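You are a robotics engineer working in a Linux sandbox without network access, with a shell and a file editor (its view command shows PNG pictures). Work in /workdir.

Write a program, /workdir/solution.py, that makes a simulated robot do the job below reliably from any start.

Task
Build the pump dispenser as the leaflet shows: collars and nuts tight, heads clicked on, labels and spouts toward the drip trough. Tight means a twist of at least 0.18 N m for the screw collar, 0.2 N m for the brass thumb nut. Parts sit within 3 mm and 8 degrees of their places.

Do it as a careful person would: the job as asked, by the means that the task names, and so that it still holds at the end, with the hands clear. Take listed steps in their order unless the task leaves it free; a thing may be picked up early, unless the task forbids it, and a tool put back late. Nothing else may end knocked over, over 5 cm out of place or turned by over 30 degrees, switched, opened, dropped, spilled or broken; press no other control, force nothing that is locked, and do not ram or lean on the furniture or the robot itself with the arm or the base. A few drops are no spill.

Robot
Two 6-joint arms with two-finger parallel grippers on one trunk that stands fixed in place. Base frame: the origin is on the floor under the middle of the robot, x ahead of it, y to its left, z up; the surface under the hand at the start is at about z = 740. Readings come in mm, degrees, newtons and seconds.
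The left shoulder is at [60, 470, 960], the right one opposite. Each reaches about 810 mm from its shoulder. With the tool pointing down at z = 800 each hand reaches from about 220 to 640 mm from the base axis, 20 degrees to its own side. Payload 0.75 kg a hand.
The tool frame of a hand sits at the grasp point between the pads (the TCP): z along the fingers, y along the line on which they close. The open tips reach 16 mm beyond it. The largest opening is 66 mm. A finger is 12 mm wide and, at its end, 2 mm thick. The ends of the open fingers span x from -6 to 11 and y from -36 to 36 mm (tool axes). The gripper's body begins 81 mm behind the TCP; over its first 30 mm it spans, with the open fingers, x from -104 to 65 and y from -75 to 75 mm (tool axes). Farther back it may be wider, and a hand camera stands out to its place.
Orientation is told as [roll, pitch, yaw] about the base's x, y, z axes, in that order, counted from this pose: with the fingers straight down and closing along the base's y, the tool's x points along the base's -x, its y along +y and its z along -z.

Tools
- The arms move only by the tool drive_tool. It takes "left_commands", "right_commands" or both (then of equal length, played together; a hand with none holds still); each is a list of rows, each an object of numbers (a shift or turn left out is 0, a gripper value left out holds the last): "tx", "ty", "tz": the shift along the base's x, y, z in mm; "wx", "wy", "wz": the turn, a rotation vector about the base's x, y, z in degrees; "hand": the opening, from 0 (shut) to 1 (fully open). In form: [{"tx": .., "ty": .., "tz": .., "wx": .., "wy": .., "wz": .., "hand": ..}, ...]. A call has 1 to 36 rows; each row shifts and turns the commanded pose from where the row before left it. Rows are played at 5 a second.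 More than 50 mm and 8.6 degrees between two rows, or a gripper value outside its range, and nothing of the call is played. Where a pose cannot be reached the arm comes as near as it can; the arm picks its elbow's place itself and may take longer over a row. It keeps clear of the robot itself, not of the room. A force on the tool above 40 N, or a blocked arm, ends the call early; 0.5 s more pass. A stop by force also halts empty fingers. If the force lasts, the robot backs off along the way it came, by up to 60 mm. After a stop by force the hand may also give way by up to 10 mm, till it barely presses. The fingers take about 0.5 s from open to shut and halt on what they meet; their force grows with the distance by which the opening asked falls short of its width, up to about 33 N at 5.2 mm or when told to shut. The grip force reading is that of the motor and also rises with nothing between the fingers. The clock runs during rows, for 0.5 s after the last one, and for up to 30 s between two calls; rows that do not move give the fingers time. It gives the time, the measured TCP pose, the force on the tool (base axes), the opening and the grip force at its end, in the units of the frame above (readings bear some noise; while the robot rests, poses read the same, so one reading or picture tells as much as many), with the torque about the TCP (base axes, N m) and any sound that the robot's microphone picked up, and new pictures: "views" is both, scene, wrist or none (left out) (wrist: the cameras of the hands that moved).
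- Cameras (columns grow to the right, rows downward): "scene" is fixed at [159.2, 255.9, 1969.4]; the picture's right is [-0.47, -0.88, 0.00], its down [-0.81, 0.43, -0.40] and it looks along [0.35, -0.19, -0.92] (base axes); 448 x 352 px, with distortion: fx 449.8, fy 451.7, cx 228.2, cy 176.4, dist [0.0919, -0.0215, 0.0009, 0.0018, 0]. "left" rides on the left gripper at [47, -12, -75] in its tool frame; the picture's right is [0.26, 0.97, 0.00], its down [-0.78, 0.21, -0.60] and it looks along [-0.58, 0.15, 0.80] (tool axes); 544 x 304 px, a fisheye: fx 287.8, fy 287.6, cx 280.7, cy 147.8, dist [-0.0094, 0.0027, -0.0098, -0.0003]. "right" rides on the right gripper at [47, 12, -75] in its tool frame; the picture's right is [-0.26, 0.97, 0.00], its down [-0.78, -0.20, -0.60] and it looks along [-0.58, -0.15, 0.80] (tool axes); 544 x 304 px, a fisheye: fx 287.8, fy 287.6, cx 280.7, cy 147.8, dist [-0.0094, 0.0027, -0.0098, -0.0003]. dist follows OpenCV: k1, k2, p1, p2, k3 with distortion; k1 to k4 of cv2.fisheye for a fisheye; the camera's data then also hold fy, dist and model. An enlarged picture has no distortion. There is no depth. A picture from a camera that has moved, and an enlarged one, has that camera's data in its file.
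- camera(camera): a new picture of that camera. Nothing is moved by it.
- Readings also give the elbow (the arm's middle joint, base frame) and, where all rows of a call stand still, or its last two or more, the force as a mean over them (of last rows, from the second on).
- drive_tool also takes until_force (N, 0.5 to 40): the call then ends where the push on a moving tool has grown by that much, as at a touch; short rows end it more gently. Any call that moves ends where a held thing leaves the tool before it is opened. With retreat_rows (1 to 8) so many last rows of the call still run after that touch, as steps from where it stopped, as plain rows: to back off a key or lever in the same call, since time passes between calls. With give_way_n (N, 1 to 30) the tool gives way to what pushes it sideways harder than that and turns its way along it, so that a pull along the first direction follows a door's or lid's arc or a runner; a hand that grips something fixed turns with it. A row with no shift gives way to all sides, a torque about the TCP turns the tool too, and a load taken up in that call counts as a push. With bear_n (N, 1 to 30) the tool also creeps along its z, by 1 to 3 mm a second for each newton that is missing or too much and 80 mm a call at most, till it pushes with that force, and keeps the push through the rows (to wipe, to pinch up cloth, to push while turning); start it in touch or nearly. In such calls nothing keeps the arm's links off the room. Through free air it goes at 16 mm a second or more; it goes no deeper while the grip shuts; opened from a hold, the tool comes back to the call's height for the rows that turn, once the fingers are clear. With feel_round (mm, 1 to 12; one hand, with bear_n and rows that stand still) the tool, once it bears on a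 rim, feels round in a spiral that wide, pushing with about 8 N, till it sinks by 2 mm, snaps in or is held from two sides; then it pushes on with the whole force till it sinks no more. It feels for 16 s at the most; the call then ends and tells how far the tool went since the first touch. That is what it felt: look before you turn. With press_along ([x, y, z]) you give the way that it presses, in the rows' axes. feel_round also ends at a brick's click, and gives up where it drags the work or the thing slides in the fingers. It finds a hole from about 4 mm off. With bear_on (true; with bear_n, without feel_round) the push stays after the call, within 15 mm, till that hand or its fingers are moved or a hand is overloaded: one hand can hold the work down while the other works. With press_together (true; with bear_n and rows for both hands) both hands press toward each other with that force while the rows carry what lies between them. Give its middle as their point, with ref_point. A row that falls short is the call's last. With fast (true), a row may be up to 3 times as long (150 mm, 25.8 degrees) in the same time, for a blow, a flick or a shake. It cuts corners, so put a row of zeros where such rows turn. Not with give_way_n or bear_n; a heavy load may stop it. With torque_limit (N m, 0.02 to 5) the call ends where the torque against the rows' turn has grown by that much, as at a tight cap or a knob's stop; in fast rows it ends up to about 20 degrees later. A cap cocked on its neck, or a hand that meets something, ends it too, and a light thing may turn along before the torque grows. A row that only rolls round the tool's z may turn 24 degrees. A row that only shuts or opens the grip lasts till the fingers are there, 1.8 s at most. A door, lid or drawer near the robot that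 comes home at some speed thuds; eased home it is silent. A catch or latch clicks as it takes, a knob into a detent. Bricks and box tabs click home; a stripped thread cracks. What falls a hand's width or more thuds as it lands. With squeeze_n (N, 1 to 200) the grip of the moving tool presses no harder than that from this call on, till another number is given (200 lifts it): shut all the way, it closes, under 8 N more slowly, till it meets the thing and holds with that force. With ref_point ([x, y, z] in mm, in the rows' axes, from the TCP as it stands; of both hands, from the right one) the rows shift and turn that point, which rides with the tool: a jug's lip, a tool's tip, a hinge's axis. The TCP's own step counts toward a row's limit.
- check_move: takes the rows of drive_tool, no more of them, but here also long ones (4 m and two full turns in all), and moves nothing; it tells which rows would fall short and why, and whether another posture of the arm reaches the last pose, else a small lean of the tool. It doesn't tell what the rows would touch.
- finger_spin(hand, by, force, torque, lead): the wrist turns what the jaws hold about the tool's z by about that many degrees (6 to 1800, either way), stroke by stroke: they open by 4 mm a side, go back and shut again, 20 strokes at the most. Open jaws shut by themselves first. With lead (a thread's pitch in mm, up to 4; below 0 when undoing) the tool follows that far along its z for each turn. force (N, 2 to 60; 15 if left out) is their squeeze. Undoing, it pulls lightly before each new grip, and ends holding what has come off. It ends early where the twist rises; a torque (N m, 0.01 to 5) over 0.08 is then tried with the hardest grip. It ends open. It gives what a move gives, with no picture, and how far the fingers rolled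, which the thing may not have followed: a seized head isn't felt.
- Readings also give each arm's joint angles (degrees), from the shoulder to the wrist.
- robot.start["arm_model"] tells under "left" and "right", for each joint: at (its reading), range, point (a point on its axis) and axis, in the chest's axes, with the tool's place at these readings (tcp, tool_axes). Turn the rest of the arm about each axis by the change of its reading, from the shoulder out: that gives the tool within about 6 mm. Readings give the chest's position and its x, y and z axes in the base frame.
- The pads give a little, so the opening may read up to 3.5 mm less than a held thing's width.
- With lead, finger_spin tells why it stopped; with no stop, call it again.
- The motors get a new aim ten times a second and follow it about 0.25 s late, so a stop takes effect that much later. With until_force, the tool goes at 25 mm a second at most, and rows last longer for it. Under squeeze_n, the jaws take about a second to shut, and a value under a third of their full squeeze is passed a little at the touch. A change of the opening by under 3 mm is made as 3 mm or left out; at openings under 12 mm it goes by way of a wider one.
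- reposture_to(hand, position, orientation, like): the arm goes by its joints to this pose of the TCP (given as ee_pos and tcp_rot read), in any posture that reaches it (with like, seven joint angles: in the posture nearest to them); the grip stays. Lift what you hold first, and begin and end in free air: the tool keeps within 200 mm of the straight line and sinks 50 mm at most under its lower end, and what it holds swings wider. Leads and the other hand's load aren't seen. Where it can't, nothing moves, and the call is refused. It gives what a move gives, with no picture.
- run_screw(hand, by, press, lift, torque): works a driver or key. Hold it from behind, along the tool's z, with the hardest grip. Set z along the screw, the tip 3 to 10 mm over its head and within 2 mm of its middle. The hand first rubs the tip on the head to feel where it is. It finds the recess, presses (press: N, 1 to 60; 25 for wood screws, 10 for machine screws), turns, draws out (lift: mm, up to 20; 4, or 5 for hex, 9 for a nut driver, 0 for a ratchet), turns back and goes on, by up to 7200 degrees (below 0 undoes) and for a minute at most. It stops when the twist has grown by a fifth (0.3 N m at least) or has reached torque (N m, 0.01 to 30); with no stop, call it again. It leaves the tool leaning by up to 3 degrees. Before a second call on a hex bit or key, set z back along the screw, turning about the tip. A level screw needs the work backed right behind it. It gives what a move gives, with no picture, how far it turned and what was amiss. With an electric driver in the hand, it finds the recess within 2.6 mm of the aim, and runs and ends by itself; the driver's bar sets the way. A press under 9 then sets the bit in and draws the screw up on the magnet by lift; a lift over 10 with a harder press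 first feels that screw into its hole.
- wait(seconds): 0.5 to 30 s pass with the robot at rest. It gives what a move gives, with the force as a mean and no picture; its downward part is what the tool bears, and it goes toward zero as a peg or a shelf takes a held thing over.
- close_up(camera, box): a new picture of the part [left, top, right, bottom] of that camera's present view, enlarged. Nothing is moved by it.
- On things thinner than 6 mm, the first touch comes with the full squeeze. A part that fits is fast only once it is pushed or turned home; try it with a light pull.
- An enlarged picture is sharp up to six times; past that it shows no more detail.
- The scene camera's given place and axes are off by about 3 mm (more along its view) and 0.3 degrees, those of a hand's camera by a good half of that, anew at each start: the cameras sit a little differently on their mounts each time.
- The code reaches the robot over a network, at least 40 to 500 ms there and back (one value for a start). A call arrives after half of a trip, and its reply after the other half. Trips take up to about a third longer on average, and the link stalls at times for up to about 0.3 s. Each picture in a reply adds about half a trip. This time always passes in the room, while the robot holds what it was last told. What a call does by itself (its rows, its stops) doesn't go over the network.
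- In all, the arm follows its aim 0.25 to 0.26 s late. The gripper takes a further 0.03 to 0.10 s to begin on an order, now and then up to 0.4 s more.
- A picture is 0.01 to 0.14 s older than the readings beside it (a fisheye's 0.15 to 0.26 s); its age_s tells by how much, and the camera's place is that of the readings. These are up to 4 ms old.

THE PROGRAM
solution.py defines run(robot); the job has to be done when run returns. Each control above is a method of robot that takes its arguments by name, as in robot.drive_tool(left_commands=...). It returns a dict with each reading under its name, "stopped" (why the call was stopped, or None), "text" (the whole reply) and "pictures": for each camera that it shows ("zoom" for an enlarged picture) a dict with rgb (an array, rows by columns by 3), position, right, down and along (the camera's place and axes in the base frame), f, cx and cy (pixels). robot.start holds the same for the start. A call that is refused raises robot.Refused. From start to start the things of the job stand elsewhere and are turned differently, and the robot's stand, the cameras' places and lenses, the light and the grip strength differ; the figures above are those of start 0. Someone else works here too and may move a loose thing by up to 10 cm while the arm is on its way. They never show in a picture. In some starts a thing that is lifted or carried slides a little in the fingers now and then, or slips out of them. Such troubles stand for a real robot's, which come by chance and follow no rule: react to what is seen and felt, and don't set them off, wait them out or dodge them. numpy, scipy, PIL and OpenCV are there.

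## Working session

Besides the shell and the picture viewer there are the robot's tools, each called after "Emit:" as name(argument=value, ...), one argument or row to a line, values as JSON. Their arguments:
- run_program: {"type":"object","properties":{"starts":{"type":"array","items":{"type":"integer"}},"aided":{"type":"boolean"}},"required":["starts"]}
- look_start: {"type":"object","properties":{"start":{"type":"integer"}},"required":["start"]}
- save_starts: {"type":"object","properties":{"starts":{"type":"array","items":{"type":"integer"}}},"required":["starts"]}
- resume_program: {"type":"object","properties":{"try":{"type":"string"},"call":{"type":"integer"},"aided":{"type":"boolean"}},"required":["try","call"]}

Start 0 reads:
time: 0.0
left_ee_pos: [319.7, 722.9, 1022.1]
left_tcp_rot: [-1.1, 1.2, 0.2]
left_ft_force: [-0.7, -0.8, 0.5]
left_torque: [0.03, -0.02, 0.01]
left_width: 66.0
left_gripper_force: 0.0
left_joint angles: [-44.3, 2.0, 0.0, 94.8, -0.1, 84.8, -44.0]
left_elbow: [111.0, 519.1, 1258.1]
right_ee_pos: [325.9, -136.6, 1041.7]
right_tcp_rot: [-0.9, 0.8, 0.3]
right_ft_force: [-0.1, 0.4, -0.4]
right_torque: [0.06, 0.01, 0.0]
right_width: 66.0
right_gripper_force: 0.0
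right_joint angles: [51.4, 14.1, 0.0, 75.0, 0.1, 92.2, 51.0]
right_elbow: [140.9, -368.0, 1237.0]
chest position: [0.0, -0.0, 959.8]
chest axes: [[1.0, -0.0005, 0.0], [0.0005, 1.0, 0.0], [0.0, 0.0, 1.0]]
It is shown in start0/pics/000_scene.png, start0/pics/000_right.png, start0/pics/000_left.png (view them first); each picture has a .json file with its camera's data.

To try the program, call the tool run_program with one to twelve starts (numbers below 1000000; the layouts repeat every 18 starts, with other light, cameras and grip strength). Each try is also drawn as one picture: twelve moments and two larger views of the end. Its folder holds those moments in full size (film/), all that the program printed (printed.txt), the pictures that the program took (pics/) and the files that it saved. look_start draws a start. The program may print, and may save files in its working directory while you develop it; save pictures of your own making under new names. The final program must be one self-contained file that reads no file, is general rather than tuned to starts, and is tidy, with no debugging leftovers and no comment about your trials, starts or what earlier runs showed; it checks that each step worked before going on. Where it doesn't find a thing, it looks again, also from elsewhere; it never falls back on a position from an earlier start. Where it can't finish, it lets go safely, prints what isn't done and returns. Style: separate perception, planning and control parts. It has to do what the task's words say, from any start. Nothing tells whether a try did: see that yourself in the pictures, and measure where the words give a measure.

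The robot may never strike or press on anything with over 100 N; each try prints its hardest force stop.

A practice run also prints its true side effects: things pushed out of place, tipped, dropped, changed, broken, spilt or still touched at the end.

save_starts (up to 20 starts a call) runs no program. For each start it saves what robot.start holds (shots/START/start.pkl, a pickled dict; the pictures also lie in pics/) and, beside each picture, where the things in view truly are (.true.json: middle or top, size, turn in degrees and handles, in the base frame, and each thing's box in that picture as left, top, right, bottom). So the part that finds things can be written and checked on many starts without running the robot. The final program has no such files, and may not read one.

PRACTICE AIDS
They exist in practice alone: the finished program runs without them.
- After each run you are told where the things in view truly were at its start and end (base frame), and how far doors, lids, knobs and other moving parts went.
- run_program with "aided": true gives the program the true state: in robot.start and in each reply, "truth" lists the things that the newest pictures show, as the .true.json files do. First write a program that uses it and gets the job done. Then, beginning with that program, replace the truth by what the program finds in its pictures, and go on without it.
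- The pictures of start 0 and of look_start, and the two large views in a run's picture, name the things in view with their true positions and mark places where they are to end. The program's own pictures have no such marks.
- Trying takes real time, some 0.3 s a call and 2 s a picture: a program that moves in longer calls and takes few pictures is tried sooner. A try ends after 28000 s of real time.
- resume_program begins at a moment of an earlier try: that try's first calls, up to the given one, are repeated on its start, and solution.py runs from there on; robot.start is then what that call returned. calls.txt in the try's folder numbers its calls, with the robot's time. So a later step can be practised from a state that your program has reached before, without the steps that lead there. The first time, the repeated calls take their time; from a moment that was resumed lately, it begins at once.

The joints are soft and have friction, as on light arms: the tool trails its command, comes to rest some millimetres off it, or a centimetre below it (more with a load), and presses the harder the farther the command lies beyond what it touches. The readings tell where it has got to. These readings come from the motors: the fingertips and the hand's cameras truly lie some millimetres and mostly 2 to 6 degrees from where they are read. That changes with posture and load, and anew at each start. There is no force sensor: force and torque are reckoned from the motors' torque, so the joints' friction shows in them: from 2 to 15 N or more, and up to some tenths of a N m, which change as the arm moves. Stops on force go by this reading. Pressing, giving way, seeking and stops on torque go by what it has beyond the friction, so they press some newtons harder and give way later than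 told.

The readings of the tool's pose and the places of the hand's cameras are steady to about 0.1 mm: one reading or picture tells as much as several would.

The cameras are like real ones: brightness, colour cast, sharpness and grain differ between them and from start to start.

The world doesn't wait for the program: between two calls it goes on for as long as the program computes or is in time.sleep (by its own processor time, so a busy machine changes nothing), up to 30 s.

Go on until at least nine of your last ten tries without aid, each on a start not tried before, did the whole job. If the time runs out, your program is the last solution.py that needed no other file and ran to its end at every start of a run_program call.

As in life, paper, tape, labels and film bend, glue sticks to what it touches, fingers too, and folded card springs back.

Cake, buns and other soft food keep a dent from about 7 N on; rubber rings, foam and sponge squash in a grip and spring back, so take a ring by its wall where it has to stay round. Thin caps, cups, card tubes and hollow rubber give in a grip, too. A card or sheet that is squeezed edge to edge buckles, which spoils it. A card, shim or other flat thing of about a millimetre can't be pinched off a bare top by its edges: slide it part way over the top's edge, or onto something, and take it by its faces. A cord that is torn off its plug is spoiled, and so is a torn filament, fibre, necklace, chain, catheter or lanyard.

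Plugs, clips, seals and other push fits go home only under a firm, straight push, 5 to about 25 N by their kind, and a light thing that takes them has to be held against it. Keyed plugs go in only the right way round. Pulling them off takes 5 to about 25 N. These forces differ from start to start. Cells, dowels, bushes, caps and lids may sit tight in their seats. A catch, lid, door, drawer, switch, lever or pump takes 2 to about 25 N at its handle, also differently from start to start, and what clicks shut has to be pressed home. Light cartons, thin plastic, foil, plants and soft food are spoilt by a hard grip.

```bash
cd /workdir; ls -laR . | head -50; cat start0/pics/*.json; nproc; free -g; python3 -c "import cv2, scipy, numpy, sys; print(cv2.__version__, scipy.__version__, numpy.__version__, sys.version)"
```

```text
.:
total 16
drwxr-xr-x  4 agent agent 4096 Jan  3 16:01 .
drwxr-xr-x 22 root  root  4096 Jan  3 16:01 ..
drwxr-xr-x  2 agent agent 4096 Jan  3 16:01 pics
drwxr-xr-x  3 agent agent 4096 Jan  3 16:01 start0

./pics:
total 8
drwxr-xr-x 2 agent agent 4096 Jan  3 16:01 .
drwxr-xr-x 4 agent agent 4096 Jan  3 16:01 ..

./start0:
total 12
drwxr-xr-x 3 agent agent 4096 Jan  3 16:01 .
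drwxr-xr-x 4 agent agent 4096 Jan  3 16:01 ..
drwxr-xr-x 2 agent agent 4096 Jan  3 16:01 pics

./start0/pics:
total 760
drwxr-xr-x 2 agent agent   4096 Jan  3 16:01 .
drwxr-xr-x 3 agent agent   4096 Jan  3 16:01 ..
-rw-r--r-- 1 agent agent    274 Jan  1  1970 000_left.json
-rw-r--r-- 1 agent agent 221456 Jan  1  1970 000_left.png
-rw-r--r-- 1 agent agent    277 Jan  1  1970 000_right.json
-rw-r--r-- 1 agent agent 278765 Jan  1  1970 000_right.png
-rw-r--r-- 1 agent agent    273 Jan  1  1970 000_scene.json
-rw-r--r-- 1 agent agent 249787 Jan  1  1970 000_scene.png
{"position": [273.1, 712.2, 1098.3], "right": [-0.2594, 0.9656, -0.0145], "down": [0.7875, 0.2202, 0.5756], "along": [0.559, 0.1379, -0.8177], "f": 287.8, "cx": 280.7, "cy": 147.8, "fy": 287.6, "dist": [-0.0094, 0.0027, -0.0098, -0.0003], "model": "fisheye", "age_s": 0.247}{"position": [279.6, -122.9, 1118.4], "right": [0.2506, 0.9678, -0.0209], "down": [0.7856, -0.1906, 0.5886], "along": [0.5657, -0.1639, -0.8082], "f": 287.8, "cx": 280.7, "cy": 147.8, "fy": 287.6, "dist": [-0.0094, 0.0027, -0.0098, -0.0003], "model": "fisheye", "age_s": 0.206}{"position": [159.2, 255.9, 1969.4], "right": [-0.4702, -0.8826, 0.0], "down": [-0.8097, 0.4314, -0.3979], "along": [0.3511, -0.1871, -0.9174], "f": 449.8, "cx": 228.2, "cy": 176.4, "fy": 451.7, "dist": [0.0919, -0.0215, 0.0009, 0.0018, 0], "model": "radial", "age_s": 0.1}2
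               total        used        free      shared  buff/cache   available
Mem:               3           0           3           0           0           3
Swap:              0           0           0
4.12.0 1.16.1 2.3.5 3.13.15 (main, Aug  5 2026, 12:25:43) [GCC 15.3.0]
```

View /workdir/start0/pics/000_scene.png

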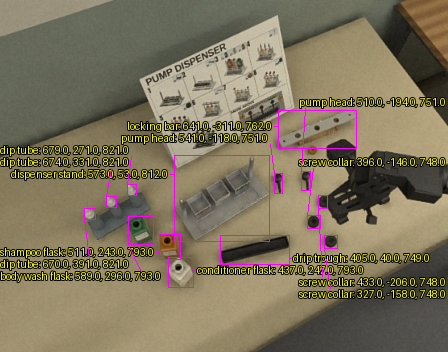

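View /workdir/start0/pics/000_right.png

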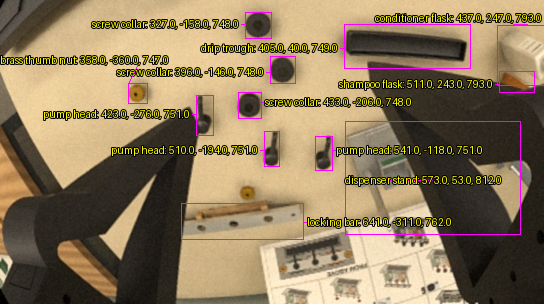

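View /workdir/start0/pics/000_left.png

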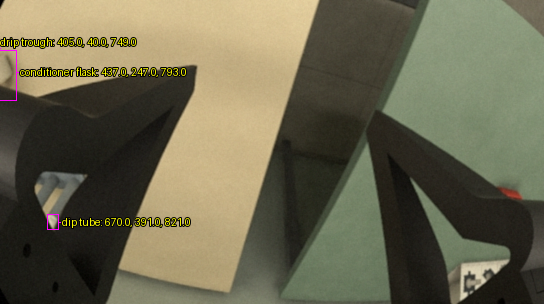

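Emit:
save_starts(
  starts=[0,1,2,3,4,5,6,7,8,9,10,11,12,13,14,15,16,17],
)

```text
shots/0: start.pkl, pics/000_scene.true.json, pics/000_right.true.json, pics/000_left.true.json
shots/1: start.pkl, pics/000_scene.true.json, pics/000_right.true.json, pics/000_left.true.json
shots/2: start.pkl, pics/000_scene.true.json, pics/000_right.true.json, pics/000_left.true.json
shots/3: start.pkl, pics/000_scene.true.json, pics/000_right.true.json, pics/000_left.true.json
shots/4: start.pkl, pics/000_scene.true.json, pics/000_right.true.json, pics/000_left.true.json
shots/5: start.pkl, pics/000_scene.true.json, pics/000_right.true.json, pics/000_left.true.json
shots/6: start.pkl, pics/000_scene.true.json, pics/000_right.true.json, pics/000_left.true.json
shots/7: start.pkl, pics/000_scene.true.json, pics/000_right.true.json, pics/000_left.true.json
shots/8: start.pkl, pics/000_scene.true.json, pics/000_right.true.json, pics/000_left.true.json
shots/9: start.pkl, pics/000_scene.true.json, pics/000_right.true.json, pics/000_left.true.json
shots/10: start.pkl, pics/000_scene.true.json, pics/000_right.true.json, pics/000_left.true.json
shots/11: start.pkl, pics/000_scene.true.json, pics/000_right.true.json, pics/000_left.true.json
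shots/12: start.pkl, pics/000_scene.true.json, pics/000_right.true.json, pics/000_left.true.json
shots/13: start.pkl, pics/000_scene.true.json, pics/000_right.true.json, pics/000_left.true.json
shots/14: start.pkl, pics/000_scene.true.json, pics/000_right.true.json, pics/000_left.true.json
shots/15: start.pkl, pics/000_scene.true.json, pics/000_right.true.json, pics/000_left.true.json
shots/16: start.pkl, pics/000_scene.true.json, pics/000_right.true.json, pics/000_left.true.json
shots/17: start.pkl, pics/000_scene.true.json, pics/000_right.true.json, pics/000_left.true.json
```

```bash
cd /workdir; ls -R shots/0; cat shots/0/pics/000_scene.true.json; echo; python3 -c "
import pickle
s=pickle.load(open('shots/0/start.pkl','rb'))
for k,v in s.items():
    if k=='pictures':
        for c,p in v.items():
            print(c,{kk:(vv if kk!='rgb' else vv.shape) for kk,vv in p.items()})
    else: print(k,repr(v))
"
```

```text
shots/0:
pics
start.pkl

shots/0/pics:
000_left.json
000_left.png
000_left.true.json
000_right.json
000_right.png
000_right.true.json
000_scene.json
000_scene.png
000_scene.true.json
{"time_s": 0.0, "things": [{"name": "dispenser stand", "centre": [573.0, 53.0, 812.0], "size": [256.0, 114.0, 144.0], "yaw": -85.0, "tilt": 0, "foot_top_z": [740.0, 884.0], "box": [174, 155, 269, 241]}, {"name": "drip trough", "centre": [405.0, 40.0, 749.0], "size": [190.0, 33.0, 18.0], "yaw": -104.0, "tilt": 0, "foot_top_z": [740.0, 758.0], "box": [220, 235, 289, 264]}, {"name": "shampoo flask", "centre": [511.0, 243.0, 793.0], "size": [44.0, 44.0, 106.0], "yaw": -111.0, "tilt": 0, "foot_top_z": [740.0, 846.0], "box": [159, 234, 180, 259]}, {"name": "dip tube", "centre": [670.0, 391.0, 821.0], "size": [24.0, 24.0, 134.0], "yaw": -85.0, "tilt": 0, "foot_top_z": [754.0, 888.0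], "box": [84, 208, 95, 219]}, {"name": "conditioner flask", "centre": [437.0, 247.0, 793.0], "size": [44.0, 44.0, 106.0], "yaw": -67.0, "tilt": 0, "foot_top_z": [740.0, 846.0], "box": [168, 257, 193, 287]}, {"name": "dip tube", "centre": [674.0, 331.0, 821.0], "size": [24.0, 24.0, 134.0], "yaw": -85.0, "tilt": 0, "foot_top_z": [754.0, 888.0], "box": [106, 196, 116, 207]}, {"name": "body wash flask", "centre": [589.0, 296.0, 793.0], "size": [44.0, 44.0, 106.0], "yaw": -93.0, "tilt": 0, "foot_top_z": [740.0, 846.0], "box": [128, 216, 153, 244]}, {"name": "dip tube", "centre": [679.0, 271.0, 821.0], "size": [24.0, 24.0, 134.0], "yaw": -85.0, "tilt": 0, "foot_top_z": [754.0, 888.0], "box": [127, 184, 136, 195]}, {"name": "locking bar", "centre": [641.0, -311.0, 762.0], "size": [250.0, 32.0, 8.0], "yaw": -94.0, "tilt": 0, "foot_top_z": [758.0, 766.0], "box": [278, 110, 356, 148]}, {"name": "screw collar", "centre": [396.0, -146.0, 748.0], "size": [32.0, 32.0, 17.0], "yaw": -64.0, "tilt": 0, "foot_top_z": [740.0, 757.0], "box": [307, 215, 320, 228]}, {"name": "pump head", "centre": [541.0, -118.0, 751.0], "size": [23.0, 60.0, 23.0], "yaw": -113.0, "tilt": 0, "foot_top_z": [740.0, 763.0], "box": [274, 173, 282, 193]}, {"name": "screw collar", "centre": [433.0, -206.0, 748.0], "size": [32.0, 32.0, 17.0], "yaw": -99.0, "tilt": 0, "foot_top_z": [740.0, 757.0], "box": [318, 195, 327, 208]}, {"name": "pump head", "centre": [510.0, -194.0, 751.0], "size": [23.0, 60.0, 23.0], "yaw": -115.0, "tilt": 0, "foot_top_z": [740.0, 763.0], "box": [301, 171, 310, 190]}, {"name": "screw collar", "centre": [327.0, -158.0, 748.0], "size": [32.0, 32.0, 17.0], "yaw": -59.0, "tilt": 0, "foot_top_z": [740.0, 757.0], "box": [324, 235, 337, 248]}, {"name": "pump head", "centre": [423.0, -276.0, 751.0],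 "size": [23.0, 60.0, 23.0], "yaw": -108.0, "tilt": 0, "foot_top_z": [740.0, 763.0]}, {"name": "brass thumb nut", "centre": [358.0, -360.0, 747.0], "size": [26.0, 26.0, 15.0], "yaw": -124.0, "tilt": 0, "foot_top_z": [740.0, 755.0]}]}
stopped None
text 'time: 0.0\nleft_ee_pos: [319.7, 722.9, 1022.1]\nleft_tcp_rot: [-1.1, 1.2, 0.2]\nleft_ft_force: [-0.7, -0.8, 0.5]\nleft_torque: [0.03, -0.02, 0.01]\nleft_width: 66.0\nleft_gripper_force: 0.0\nleft_joint angles: [-44.3, 2.0, 0.0, 94.8, -0.1, 84.8, -44.0]\nleft_elbow: [111.0, 519.1, 1258.1]\nright_ee_pos: [325.9, -136.6, 1041.7]\nright_tcp_rot: [-0.9, 0.8, 0.3]\nright_ft_force: [-0.1, 0.4, -0.4]\nright_torque: [0.06, 0.01, 0.0]\nright_width: 66.0\nright_gripper_force: 0.0\nright_joint angles: [51.4, 14.1, 0.0, 75.0, 0.1, 92.2, 51.0]\nright_elbow: [140.9, -368.0, 1237.0]\nchest position: [0.0, -0.0, 959.8]\nchest axes: [[1.0, -0.0005, 0.0], [0.0005, 1.0, 0.0], [0.0, 0.0, 1.0]]'
time 0.0
left_ee_pos [319.7, 722.9, 1022.1]
left_tcp_rot [-1.1, 1.2, 0.2]
left_ft_force [-0.7, -0.8, 0.5]
left_torque [0.03, -0.02, 0.01]
left_width 66.0
left_gripper_force 0.0
left_joint angles [-44.3, 2.0, 0.0, 94.8, -0.1, 84.8, -44.0]
left_elbow [111.0, 519.1, 1258.1]
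right_ee_pos [325.9, -136.6, 1041.7]
right_tcp_rot [-0.9, 0.8, 0.3]
right_ft_force [-0.1, 0.4, -0.4]
right_torque [0.06, 0.01, 0.0]
right_width 66.0
right_gripper_force 0.0
right_joint angles [51.4, 14.1, 0.0, 75.0, 0.1, 92.2, 51.0]
right_elbow [140.9, -368.0, 1237.0]
chest position [0.0, -0.0, 959.8]
chest axes [[1.0, -0.0005, 0.0], [0.0005, 1.0, 0.0], [0.0, 0.0, 1.0]]
scene {'position': array([ 159.2,  255.9, 1969.4]), 'right': array([-0.4702, -0.8826,  0.    ]), 'down': array([-0.8097,  0.4314, -0.3979]), 'along': array([ 0.3511, -0.1871, -0.9174]), 'f': 449.8, 'cx': 228.2, 'cy': 176.4, 'fy': 451.7, 'dist': array([ 0.0919, -0.0215,  0.0009,  0.0018,  0.    ]), 'model': 'radial', 'age_s': 0.1, 'rgb': (352, 448, 3)}
right {'position': array([ 279.6, -122.9, 1118.4]), 'right': array([ 0.2506,  0.9678, -0.0209]), 'down': array([ 0.7856, -0.1906,  0.5886]), 'along': array([ 0.5657, -0.1639, -0.8082]), 'f': 287.8, 'cx': 280.7, 'cy': 147.8, 'fy': 287.6, 'dist': array([-0.0094,  0.0027, -0.0098, -0.0003]), 'model': 'fisheye', 'age_s': 0.206, 'rgb': (304, 544, 3)}
left {'position': array([ 273.1,  712.2, 1098.3]), 'right': array([-0.2594,  0.9656, -0.0145]), 'down': array([0.7875, 0.2202, 0.5756]), 'along': array([ 0.559 ,  0.1379, -0.8177]), 'f': 287.8, 'cx': 280.7, 'cy': 147.8, 'fy': 287.6, 'dist': array([-0.0094,  0.0027, -0.0098, -0.0003]), 'model': 'fisheye', 'age_s': 0.247, 'rgb': (304, 544, 3)}
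arm_model {'left': {'at': [-44.25, 2.05, 0.0, 94.83, -0.08, 84.76, -44.03], 'range': [[-175.0, 175.0], [-104.0, 70.0], [0.0, 0.0], [2.0, 178.0], [-175.0, 175.0], [-105.0, 126.0], [-175.0, 175.0]], 'point': [[60.0, 470.0, -48.1], [60.0, 470.0, 0.0], [60.0, 470.0, 0.0], [110.3, 519.0, 297.7], [252.5, 657.6, 273.7], [323.6, 726.8, 261.8], [321.4, 724.9, 157.1]], 'axis': [[0.0, 0.0, -1.0], [-0.6978, 0.7163, 0.0], [0.0, 0.0, 0.0], [-0.6978, 0.7163, 0.0], [-0.7111, -0.6928, 0.1197], [-0.6977, 0.7164, 0.0014], [0.0214, 0.0189, 0.9996]], 'slides': [False, False, False, False, False, False, False], 'tcp': [319.4, 723.1, 62.1], 'tool_axes': [[-0.9998, -0.0043, 0.0207], [-0.0047, 0.9998, -0.0188], [-0.0206, -0.0189, -0.9996]]}, 'right': {'at': [51.38, 14.07, 0.0, 75.0, 0.09, 92.17, 50.97], 'range': [[-175.0, 175.0], [-104.0, 70.0], [0.0, 0.0], [2.0, 178.0], [-175.0, 175.0], [-105.0, 126.0], [-175.0, 175.0]], 'point': [[60.0, -470.0, -48.0], [60.0, -470.0, 0.0], [60.0, -470.0, 0.0], [141.6, -367.9, 276.5], [266.4, -211.7, 279.8], [328.8, -133.5, 281.4], [327.2, -135.2, 176.7]], 'axis': [[0.0, 0.0, 1.0], [-0.7813, 0.6241, 0.0], [0.0, 0.0, 0.0], [-0.7813, 0.6241, 0.0], [0.624, 0.7812, 0.0164], [-0.7813, 0.6241, 0.0016], [-0.0147, -0.0158, -0.9998]], 'slides': [False, False, False, False, False, False, False], 'tcp': [325.9, -136.7, 81.7], 'tool_axes': [[-0.9999, -0.0063, 0.014], [-0.0066, 0.9999, -0.0157], [-0.0139, -0.0158, -0.9998]]}}
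```

```bash
cd /workdir; mkdir -p dev view; cat > dev/montage.py <<'E'
import cv2, sys, numpy as np
def montage(files, out, cols=3, scale=1.0):
    ims=[cv2.imread(f) if isinstance(f,str) else f for f in files]
    ims=[cv2.resize(i,None,fx=scale,fy=scale,interpolation=cv2.INTER_CUBIC) for i in ims]
    h=max(i.shape[0] for i in ims); w=max(i.shape[1] for i in ims)
    rows=(len(ims)+cols-1)//cols
    M=np.zeros((rows*h,cols*w,3),np.uint8)
    for k,i in enumerate(ims):
        M[(k//cols)*h:(k//cols)*h+i.shape[0],(k%cols)*w:(k%cols)*w+i.shape[1]]=i
        if isinstance(files[k],str):
            cv2.putText(M,'/'.join(files[k].split('/')[-3:]).replace('pics/','').replace('.png','')[-28:],((k%cols)*w+3,(k//cols)*h+12),0,0.4,(0,255,255),1)
    cv2.imwrite(out,M)
if __name__=='__main__':
    montage(sys.argv[4:],sys.argv[1],int(sys.argv[2]),float(sys.argv[3]))
E
python3 dev/montage.py view/a.png 3 1.2 shots/{0,1,2,3,4,5,6,7,8}/pics/000_scene.png; python3 dev/montage.py view/b.png 3 1.2 shots/{9,10,11,12,13,14,15,16,17}/pics/000_scene.png
```

```text
(no output)
```

View /workdir/view/a.png

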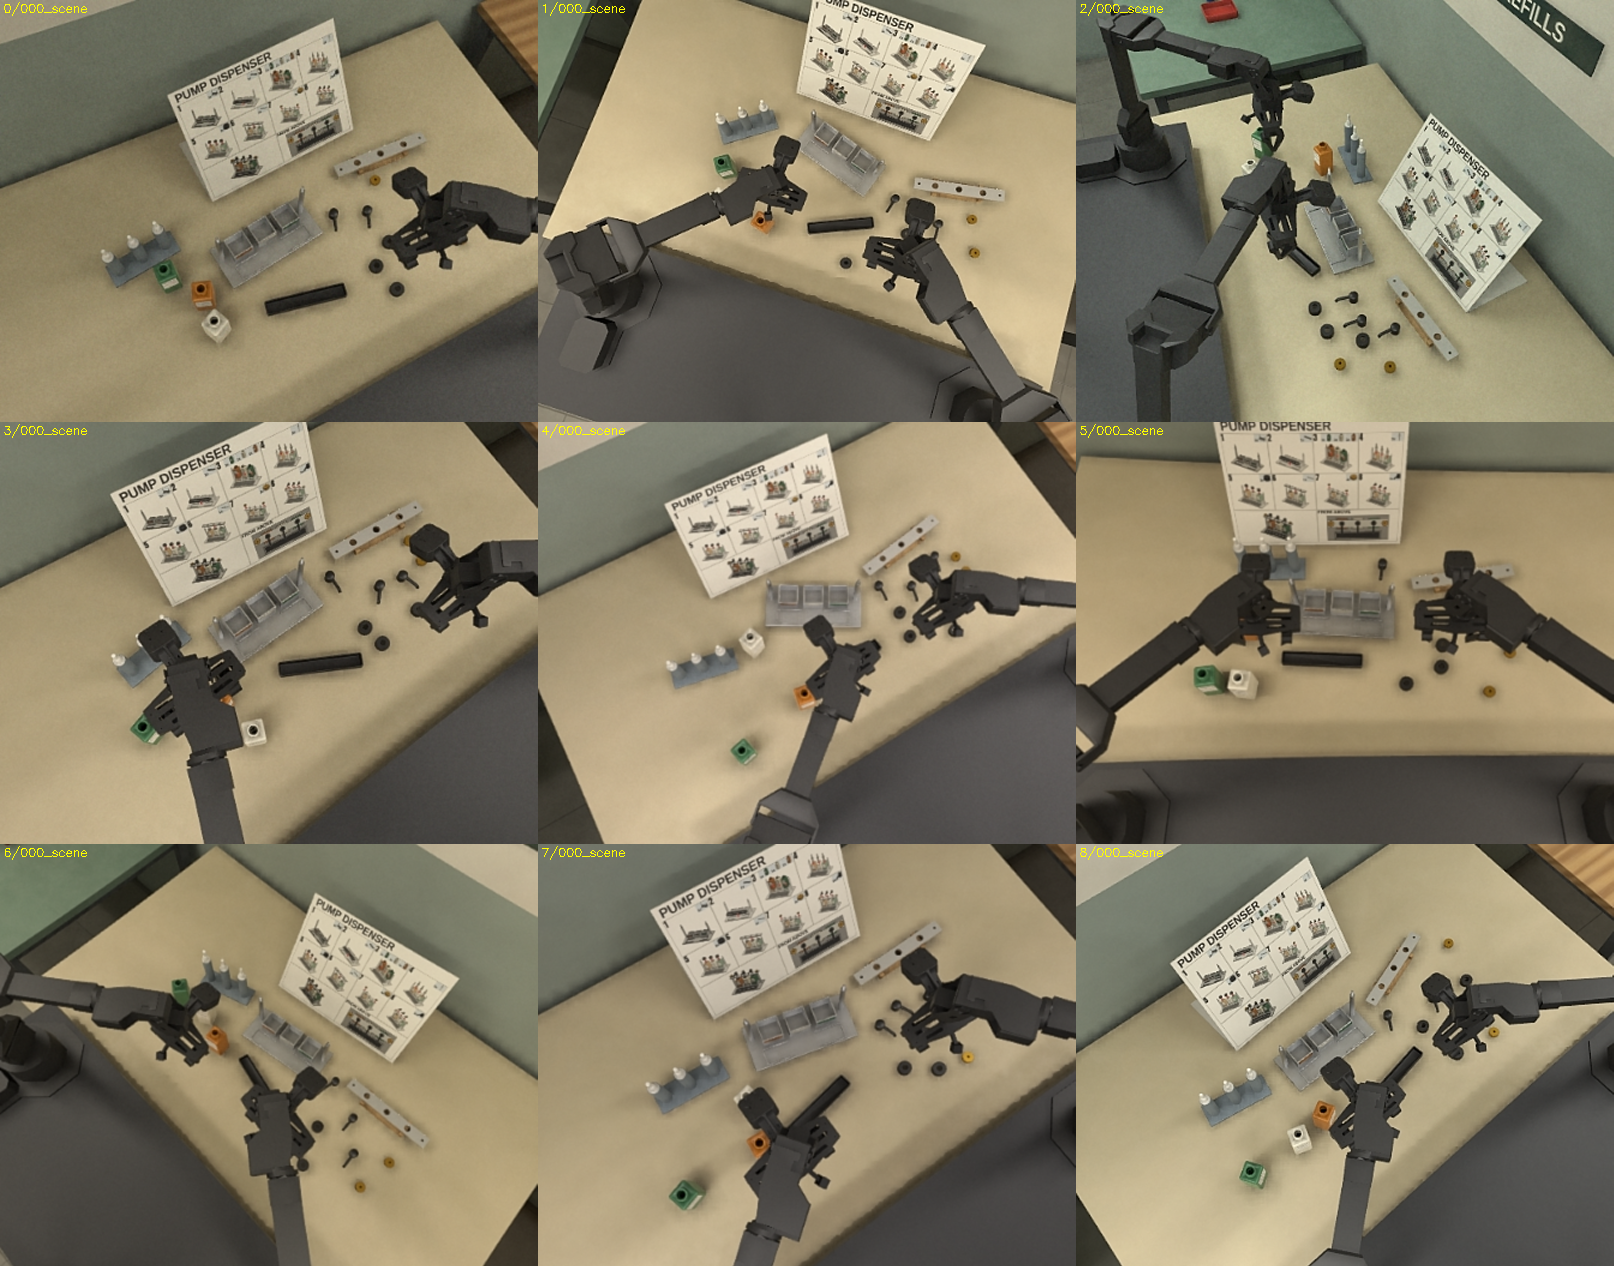

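View /workdir/view/b.png

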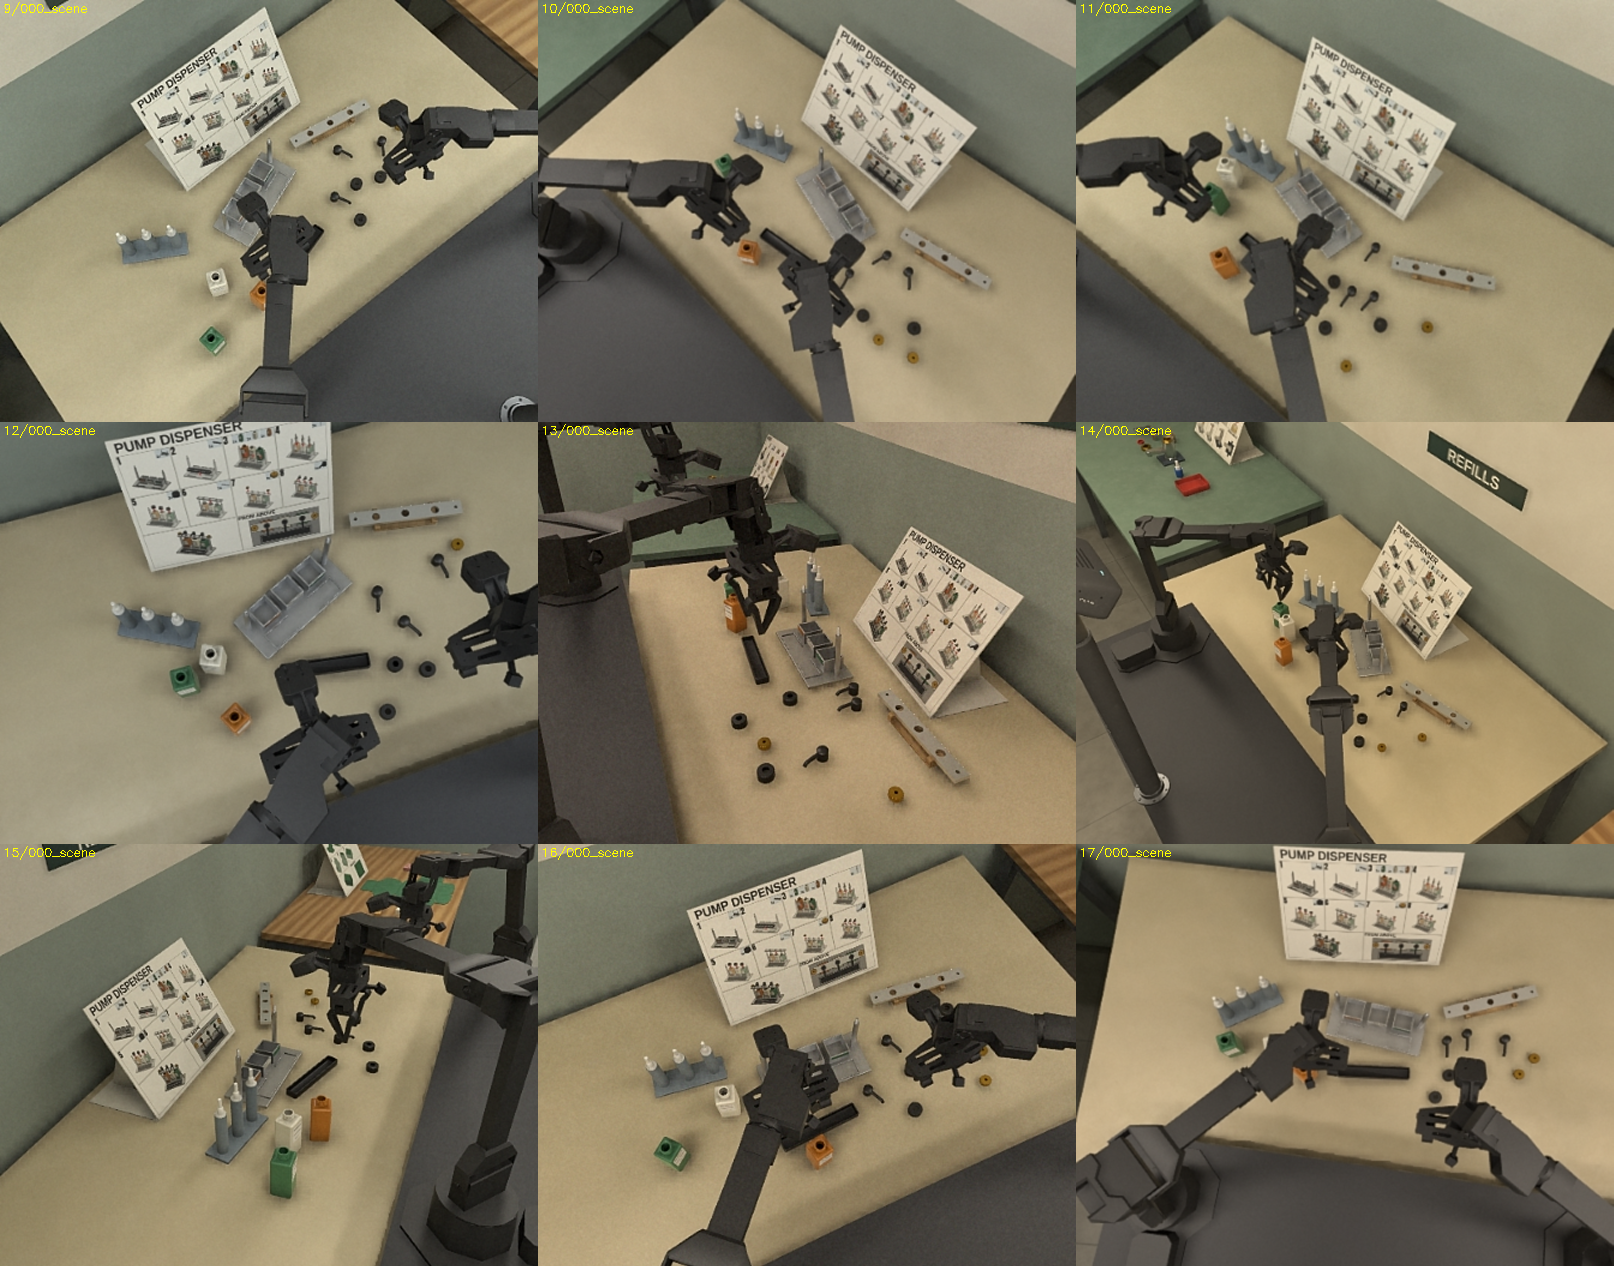

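```bash
cd /workdir; cat > dev/tab.py <<'E'
import json,glob,pickle
for s in range(18):
    st=pickle.load(open(f'shots/{s}/start.pkl','rb'))
    th={}
    for c in ('scene','left','right'):
        for t in json.load(open(f'shots/{s}/pics/000_{c}.true.json'))['things']:
            th[(t['name'],tuple(t['centre']))]=t
    p=st['pictures']['scene']
    print('==',s,'cam',p['position'],'f',p['f'],p['rgb'].shape,'L',st['left_ee_pos'],st['left_tcp_rot'],'R',st['right_ee_pos'],st['right_tcp_rot'],'sh',st['arm_model']['left']['point'][1],st['chest position'], 'wrist',st['pictures']['left']['rgb'].shape,st['pictures']['left']['f'])
    by={}
    for (n,c),t in sorted(th.items()):
        by.setdefault(n,[]).append((int(c[0]),int(c[1]),int(c[2]),int(t['yaw'])))
    print('   ',' | '.join(f"{n.split()[0] if 'flask' in n else n.split()[-1]} {v}" for n,v in by.items()))
E
python3 dev/tab.py
```

```text
== 0 cam [ 159.2  255.9 1969.4] f 449.8 (352, 448, 3) L [319.7, 722.9, 1022.1] [-1.1, 1.2, 0.2] R [325.9, -136.6, 1041.7] [-0.9, 0.8, 0.3] sh [60.0, 470.0, 0.0] [0.0, -0.0, 959.8] wrist (304, 544, 3) 287.8
    body [(589, 296, 793, -93)] | nut [(358, -360, 747, -124)] | conditioner [(437, 247, 793, -67)] | tube [(670, 391, 821, -85), (674, 331, 821, -85), (679, 271, 821, -85)] | stand [(573, 53, 812, -85)] | trough [(405, 40, 749, -104)] | bar [(641, -311, 762, -94)] | head [(423, -276, 751, -108), (510, -194, 751, -115), (541, -118, 751, -113)] | collar [(327, -158, 748, -59), (396, -146, 748, -64), (433, -206, 748, -99)] | shampoo [(511, 243, 793, -111)]
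== 1 cam [ 269.5   22.  1882.1] f 330.6 (352, 448, 3) L [387.1, 153.7, 968.4] [1.0, 1.0, -0.3] R [326.5, -134.2, 1041.8] [-0.9, 0.8, 0.4] sh [60.0, 470.0, 0.0] [-0.1, -0.0, 960.1] wrist (304, 544, 3) 287.8
    body [(452, 335, 793, -56)] | nut [(449, -402, 747, -91)] | conditioner [(360, 314, 793, -118)] | tube [(559, 375, 821, -54), (594, 326, 821, -54), (629, 278, 821, -54)] | stand [(597, 42, 812, -108)] | trough [(402, -23, 749, -66)] | bar [(604, -308, 762, -80)] | head [(477, -285, 751, -87), (508, -144, 751, -104), (512, -195, 751, -95)] | collar [(306, -71, 748, -103), (343, -187, 748, -125), (440, -210, 748, -118)] | shampoo [(337, 184, 793, -103)]
== 2 cam [ 281.9 -784.7 1901.3] f 448.8 (352, 448, 3) L [390.0, 241.0, 1023.3] [0.7, 1.0, -0.1] R [338.5, -99.4, 1041.1] [-1.0, 0.8, 0.2] sh [60.0, 470.0, 0.0] [0.2, -0.0, 960.1] wrist (304, 544, 3) 287.8
    body [(386, 490, 793, -52)] | nut [(419, -253, 747, -47)] | conditioner [(333, 358, 793, -67)] | tube [(646, 431, 821, -89), (647, 371, 821, -89), (648, 311, 821, -89)] | stand [(519, 119, 812, -85)] | trough [(387, 90, 749, -62)] | bar [(637, -196, 762, -76)] | head [(481, -164, 751, -87), (482, -94, 751, -93), (551, -210, 751, -80)] | collar [(400, -96, 748, -71), (413, -165, 748, -80), (487, -212, 748, -85)] | shampoo [(548, 372, 793, -76)]
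== 3 cam [ 283.1  308.  1826.3] f 404.6 (352, 448, 3) L [442.1, 332.6, 1041.7] [0.5, 1.2, 0.0] R [336.2, -103.6, 1018.8] [-1.1, 0.8, 0.2] sh [60.0, 470.0, 0.0] [-0.2, -0.0, 959.9] wrist (304, 544, 3) 287.8
    body [(519, 458, 793, -75)] | nut [(533, -282, 747, -128)] | conditioner [(383, 288, 793, -114)] | tube [(660, 425, 821, -84), (666, 365, 821, -84), (672, 305, 821, -84)] | stand [(586, 109, 812, -91)] | trough [(419, 79, 749, -120)] | bar [(599, -230, 762, -96)] | head [(455, -212, 751, -78), (473, -137, 751, -134), (557, -68, 751, -95)] | collar [(375, -65, 748, -100), (388, -184, 748, -125), (427, -58, 748, -101)] | shampoo [(476, 312, 793, -67)]
== 4 cam [ 154.9  299.9 2166.8] f 465.7 (352, 448, 3) L [328.3, 131.9, 1032.2] [1.0, 0.8, -0.2] R [330.6, -122.4, 1013.6] [-1.0, 0.8, 0.3] sh [60.0, 470.0, 0.0] [0.1, -0.0, 959.8] wrist (304, 544, 3) 287.8
    body [(336, 383, 793, -79)] | nut [(450, -362, 747, -94)] | conditioner [(564, 234, 793, -72)] | tube [(568, 313, 821, -103), (582, 372, 821, -103), (596, 430, 821, -103)] | stand [(580, 42, 812, -122)] | trough [(393, 44, 749, -84)] | bar [(602, -252, 762, -82)] | head [(473, -209, 751, -104), (513, -309, 751, -106), (519, -137, 751, -95)] | collar [(329, -241, 748, -73), (376, -132, 748, -83), (445, -146, 748, -71)] | shampoo [(374, 191, 793, -100)]
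== 5 cam [  81.    24.8 1795. ] f 388.0 (352, 448, 3) L [376.2, 181.0, 969.1] [0.9, 0.9, -0.2] R [381.1, -168.3, 968.8] [-0.9, 0.8, 0.2] sh [60.0, 470.0, 0.0] [0.0, 0.1, 960.0] wrist (304, 544, 3) 287.8
    body [(348, 332, 793, -83)] | nut [(324, -294, 747, -79)] | conditioner [(339, 258, 793, -97)] | tube [(646, 215, 821, -90), (646, 275, 821, -90), (647, 155, 821, -90)] | stand [(520, 39, 812, -94)] | trough [(404, 86, 749, -93)] | bar [(608, -258, 762, -82)] | head [(513, -322, 751, -103), (523, -167, 751, -58), (635, -62, 751, -99)] | collar [(345, -108, 748, -69), (383, -191, 748, -83), (437, -199, 748, -89)] | shampoo [(478, 259, 793, -94)]
== 6 cam [ 227.8 -216.1 1814.3] f 321.8 (352, 448, 3) L [320.5, 150.0, 1021.3] [0.9, 0.8, -0.1] R [328.4, -129.0, 1036.7] [-1.0, 0.9, 0.2] sh [60.0, 470.0, 0.0] [-0.1, -0.1, 960.0] wrist (304, 544, 3) 287.8
    body [(459, 393, 793, -127)] | nut [(421, -344, 747, -82)] | conditioner [(469, 299, 793, -62)] | tube [(567, 393, 821, -73), (584, 335, 821, -73), (601, 278, 821, -73)] | stand [(575, 65, 812, -82)] | trough [(431, 36, 749, -104)] | bar [(617, -270, 762, -87)] | head [(455, -280, 751, -85), (525, -218, 751, -87), (570, -110, 751, -102)] | collar [(356, -204, 748, -108), (390, -129, 748, -72), (458, -164, 748, -66)] | shampoo [(429, 203, 793, -81)]
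== 7 cam [ 283.2  100.8 1855.3] f 409.9 (352, 448, 3) L [342.2, 89.1, 1017.6] [1.1, 0.8, -0.3] R [391.5, -255.7, 1012.9] [-0.6, 1.1, 0.1] sh [60.0, 470.0, 0.0] [-0.0, -0.1, 960.0] wrist (304, 544, 3) 287.8
    body [(432, 302, 793, -74)] | nut [(329, -380, 747, -84)] | conditioner [(523, 93, 793, -78)] | tube [(638, 121, 821, -95), (642, 180, 821, -95), (647, 240, 821, -95)] | stand [(605, -96, 812, -104)] | trough [(431, -25, 749, -80)] | bar [(629, -406, 762, -89)] | head [(484, -406, 751, -79), (491, -267, 751, -72), (509, -331, 751, -64)] | collar [(345, -309, 748, -84), (392, -246, 748, -60), (429, -336, 748, -80)] | shampoo [(428, 123, 793, -94)]
== 8 cam [ 134.8  352.3 2103.8] f 465.7 (352, 448, 3) L [315.8, 160.2, 1048.3] [1.1, 0.9, -0.2] R [330.9, -120.4, 1016.4] [-1.0, 0.9, 0.3] sh [60.0, 470.0, 0.0] [-0.0, -0.0, 960.1] wrist (304, 544, 3) 287.8
    body [(446, 384, 793, -57)] | nut [(340, -318, 747, -119)] | conditioner [(442, 251, 793, -109)] | tube [(624, 246, 821, -100), (635, 305, 821, -100), (646, 364, 821, -100)] | stand [(602, 42, 812, -90)] | trough [(418, -40, 749, -82)] | bar [(648, -243, 762, -72)] | head [(501, -259, 751, -116), (523, -320, 751, -92), (542, -131, 751, -119)] | collar [(360, -205, 748, -123), (474, -190, 748, -77), (496, -372, 748, -67)] | shampoo [(448, 170, 793, -61)]
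== 9 cam [  90.5  440.1 2143.8] f 465.7 (352, 448, 3) L [340.2, 243.7, 1041.1] [0.8, 1.0, -0.1] R [334.1, -113.0, 1038.9] [-1.1, 0.9, 0.3] sh [60.0, 470.0, 0.0] [0.0, 0.1, 960.0] wrist (304, 544, 3) 287.8
    body [(332, 439, 793, -79)] | nut [(578, -329, 747, -74)] | conditioner [(443, 349, 793, -111)] | tube [(600, 370, 821, -118), (629, 423, 821, -118), (657, 476, 821, -118)] | stand [(582, 130, 812, -67)] | trough [(382, 137, 749, -73)] | bar [(630, -169, 762, -97)] | head [(437, -49, 751, -62), (488, -241, 751, -124), (540, -144, 751, -68)] | collar [(362, -54, 748, -98), (423, -179, 748, -59), (447, -113, 748, -117)] | shampoo [(349, 281, 793, -77)]
== 10 cam [ 261.4 -140.7 1851.5] f 348.9 (352, 448, 3) L [315.1, 160.6, 1042.8] [1.0, 0.7, -0.3] R [344.4, -70.0, 1019.0] [-1.1, 0.8, 0.4] sh [60.0, 470.0, 0.0] [0.1, 0.0, 960.1] wrist (304, 544, 3) 287.8
    body [(452, 372, 793, -101)] | nut [(437, -313, 747, -57)] | conditioner [(348, 287, 793, -89)] | tube [(569, 437, 821, -70), (589, 381, 821, -70), (609, 324, 821, -70)] | stand [(596, 97, 812, -105)] | trough [(413, 89, 749, -82)] | bar [(683, -215, 762, -79)] | head [(463, -69, 751, -76), (569, -98, 751, -105), (579, -184, 751, -48)] | collar [(389, -48, 748, -110), (426, -161, 748, -114), (493, -273, 748, -84)] | shampoo [(333, 155, 793, -57)]
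== 11 cam [ 243.1 -293.7 1800. ] f 363.6 (352, 448, 3) L [361.4, 208.9, 997.8] [0.8, 0.9, -0.2] R [341.0, -88.4, 1037.7] [-1.0, 0.8, 0.4] sh [60.0, 470.0, 0.0] [0.1, -0.0, 959.9] wrist (304, 544, 3) 287.8
    body [(451, 304, 793, -85)] | nut [(336, -213, 747, -127)] | conditioner [(533, 328, 793, -61)] | tube [(617, 388, 821, -88), (619, 328, 821, -88), (621, 268, 821, -88)] | stand [(601, 86, 812, -106)] | trough [(420, 97, 749, -92)] | bar [(648, -272, 762, -65)] | head [(462, -121, 751, -89), (484, -170, 751, -96), (589, -101, 751, -90)] | collar [(372, -123, 748, -60), (457, -223, 748, -127), (472, -71, 748, -74)] | shampoo [(341, 160, 793, -118)]
== 12 cam [ 254.1  185.  1872.2] f 447.5 (352, 448, 3) L [263.7, 120.2, 1078.2] [1.0, 0.6, -0.3] R [316.3, -157.9, 1085.3] [-1.0, 0.8, 0.2] sh [60.0, 470.0, 0.0] [0.1, -0.1, 960.0] wrist (304, 544, 3) 287.8
    body [(490, 296, 793, -94)] | nut [(396, -359, 747, -127)] | conditioner [(515, 229, 793, -116)] | tube [(600, 269, 821, -120), (630, 321, 821, -120), (660, 373, 821, -120)] | stand [(588, 26, 812, -67)] | trough [(432, 11, 749, -101)] | bar [(695, -278, 762, -103)] | head [(451, -192, 751, -62), (531, -148, 751, -109), (555, -308, 751, -85)] | collar [(300, -76, 748, -113), (355, -189, 748, -124), (387, -130, 748, -86)] | shampoo [(383, 222, 793, -64)]
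== 13 cam [ 190.5 -802.5 1381. ] f 360.6 (352, 448, 3) L [312.3, 167.2, 1082.6] [1.0, 0.9, -0.1] R [365.5, -201.1, 1023.8] [-0.7, 0.9, 0.3] sh [60.0, 470.0, 0.0] [0.0, -0.0, 960.1] wrist (304, 544, 3) 287.8
    body [(454, 327, 793, -97)] | nut [(527, -416, 747, -119)] | conditioner [(594, 311, 793, -81)] | tube [(685, 227, 821, -104), (699, 285, 821, -104), (713, 344, 821, -104)] | stand [(572, 29, 812, -93)] | trough [(431, 65, 749, -97)] | bar [(644, -318, 762, -90)] | head [(433, -291, 751, -73), (560, -192, 751, -88), (579, -145, 751, -86)] | collar [(333, -133, 748, -123), (340, -281, 748, -64), (455, -112, 748, -82)] | shampoo [(435, 235, 793, -69)]
== 14 cam [-218.8 -898.4 2178.2] f 465.7 (352, 448, 3) L [335.0, 251.9, 1065.0] [0.8, 0.9, -0.1] R [350.3, -10.8, 966.2] [-1.3, 0.9, 0.5] sh [60.0, 470.0, 0.0] [0.1, -0.2, 960.1] wrist (304, 544, 3) 287.8
    body [(418, 408, 793, -75)] | nut [(391, -212, 747, -82)] | conditioner [(402, 339, 793, -96)] | tube [(565, 463, 821, -68), (588, 407, 821, -68), (611, 352, 821, -68)] | stand [(604, 134, 812, -117)] | trough [(457, 246, 749, -93)] | bar [(619, -192, 762, -77)] | head [(414, -25, 751, -83), (522, -58, 751, -94), (523, -142, 751, -64)] | collar [(316, 55, 748, -73), (349, -156, 748, -102), (406, -94, 748, -63)] | shampoo [(337, 256, 793, -85)]
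== 15 cam [ 128.8 1164.3 1598.7] f 465.7 (352, 448, 3) L [335.6, 250.0, 1037.5] [0.7, 0.8, -0.1] R [279.6, -68.9, 1056.3] [-1.0, 0.7, 0.4] sh [60.0, 470.0, 0.0] [0.1, 0.0, 960.0] wrist (304, 544, 3) 287.8
    body [(400, 429, 793, -85)] | nut [(580, -323, 747, -115)] | conditioner [(431, 319, 793, -101)] | tube [(541, 261, 821, -98), (550, 320, 821, -98), (558, 380, 821, -98)] | stand [(580, 83, 812, -90)] | trough [(462, 54, 749, -106)] | bar [(714, -240, 762, -67)] | head [(435, -146, 751, -63), (526, -157, 751, -81), (572, -216, 751, -77)] | collar [(330, -43, 748, -84), (362, -136, 748, -110), (434, -264, 748, -119)] | shampoo [(381, 250, 793, -71)]
== 16 cam [ 103.8  288.9 1823.6] f 404.7 (352, 448, 3) L [362.4, 208.0, 1012.7] [0.7, 0.9, -0.2] R [341.9, -81.1, 967.6] [-1.1, 0.8, 0.4] sh [60.0, 470.0, 0.0] [-0.0, 0.1, 960.1] wrist (304, 544, 3) 287.8
    body [(458, 456, 793, -49)] | nut [(340, -262, 747, -110)] | conditioner [(524, 310, 793, -106)] | tube [(630, 313, 821, -97), (637, 372, 821, -97), (644, 432, 821, -97)] | stand [(534, 94, 812, -93)] | trough [(395, 141, 749, -87)] | bar [(629, -240, 762, -96)] | head [(412, -7, 751, -66), (435, -229, 751, -87), (510, -107, 751, -68)] | collar [(343, -78, 748, -56), (434, -119, 748, -66), (544, -280, 748, -125)] | shampoo [(334, 169, 793, -79)]
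== 17 cam [ 239.9   91.6 1880.2] f 362.5 (352, 448, 3) L [373.0, 187.7, 1007.4] [0.9, 0.9, -0.3] R [273.6, -92.5, 1060.7] [-1.1, 0.7, 0.3] sh [60.0, 470.0, 0.0] [-0.0, -0.0, 959.9] wrist (304, 544, 3) 287.8
    body [(424, 420, 793, -62)] | nut [(458, -325, 747, -83)] | conditioner [(432, 307, 793, -70)] | tube [(512, 450, 821, -56), (545, 400, 821, -56), (578, 350, 821, -56)] | stand [(538, 56, 812, -96)] | trough [(410, 48, 749, -84)] | bar [(637, -233, 762, -68)] | head [(503, -135, 751, -84), (527, -283, 751, -89), (529, -185, 751, -85)] | collar [(368, -119, 748, -103), (430, -148, 748, -51), (449, -225, 748, -99)] | shampoo [(381, 220, 793, -126)]
```

```bash
cd /workdir; cat > solution.py <<'E'
import numpy as np, pickle
def run(robot):
    print([m for m in dir(robot) if not m.startswith('_')])
    out=[]
    for box in ([135,10,300,170],[135,40,220,110],[200,15,290,90],[150,95,230,165],[215,70,300,145],[170,150,275,245],[80,178,160,245],[120,205,205,290],[265,105,360,200],[210,225,295,275],[295,190,345,255]):
        r=robot.close_up(camera='scene',box=box)
        p=r['pictures']['zoom']
        print(box,r['time'] if 'time' in r else None,{k:(v if k!='rgb' else v.shape) for k,v in p.items()})
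    print(r.keys()); print(r['text'])
E
```

```text
(no output)
```

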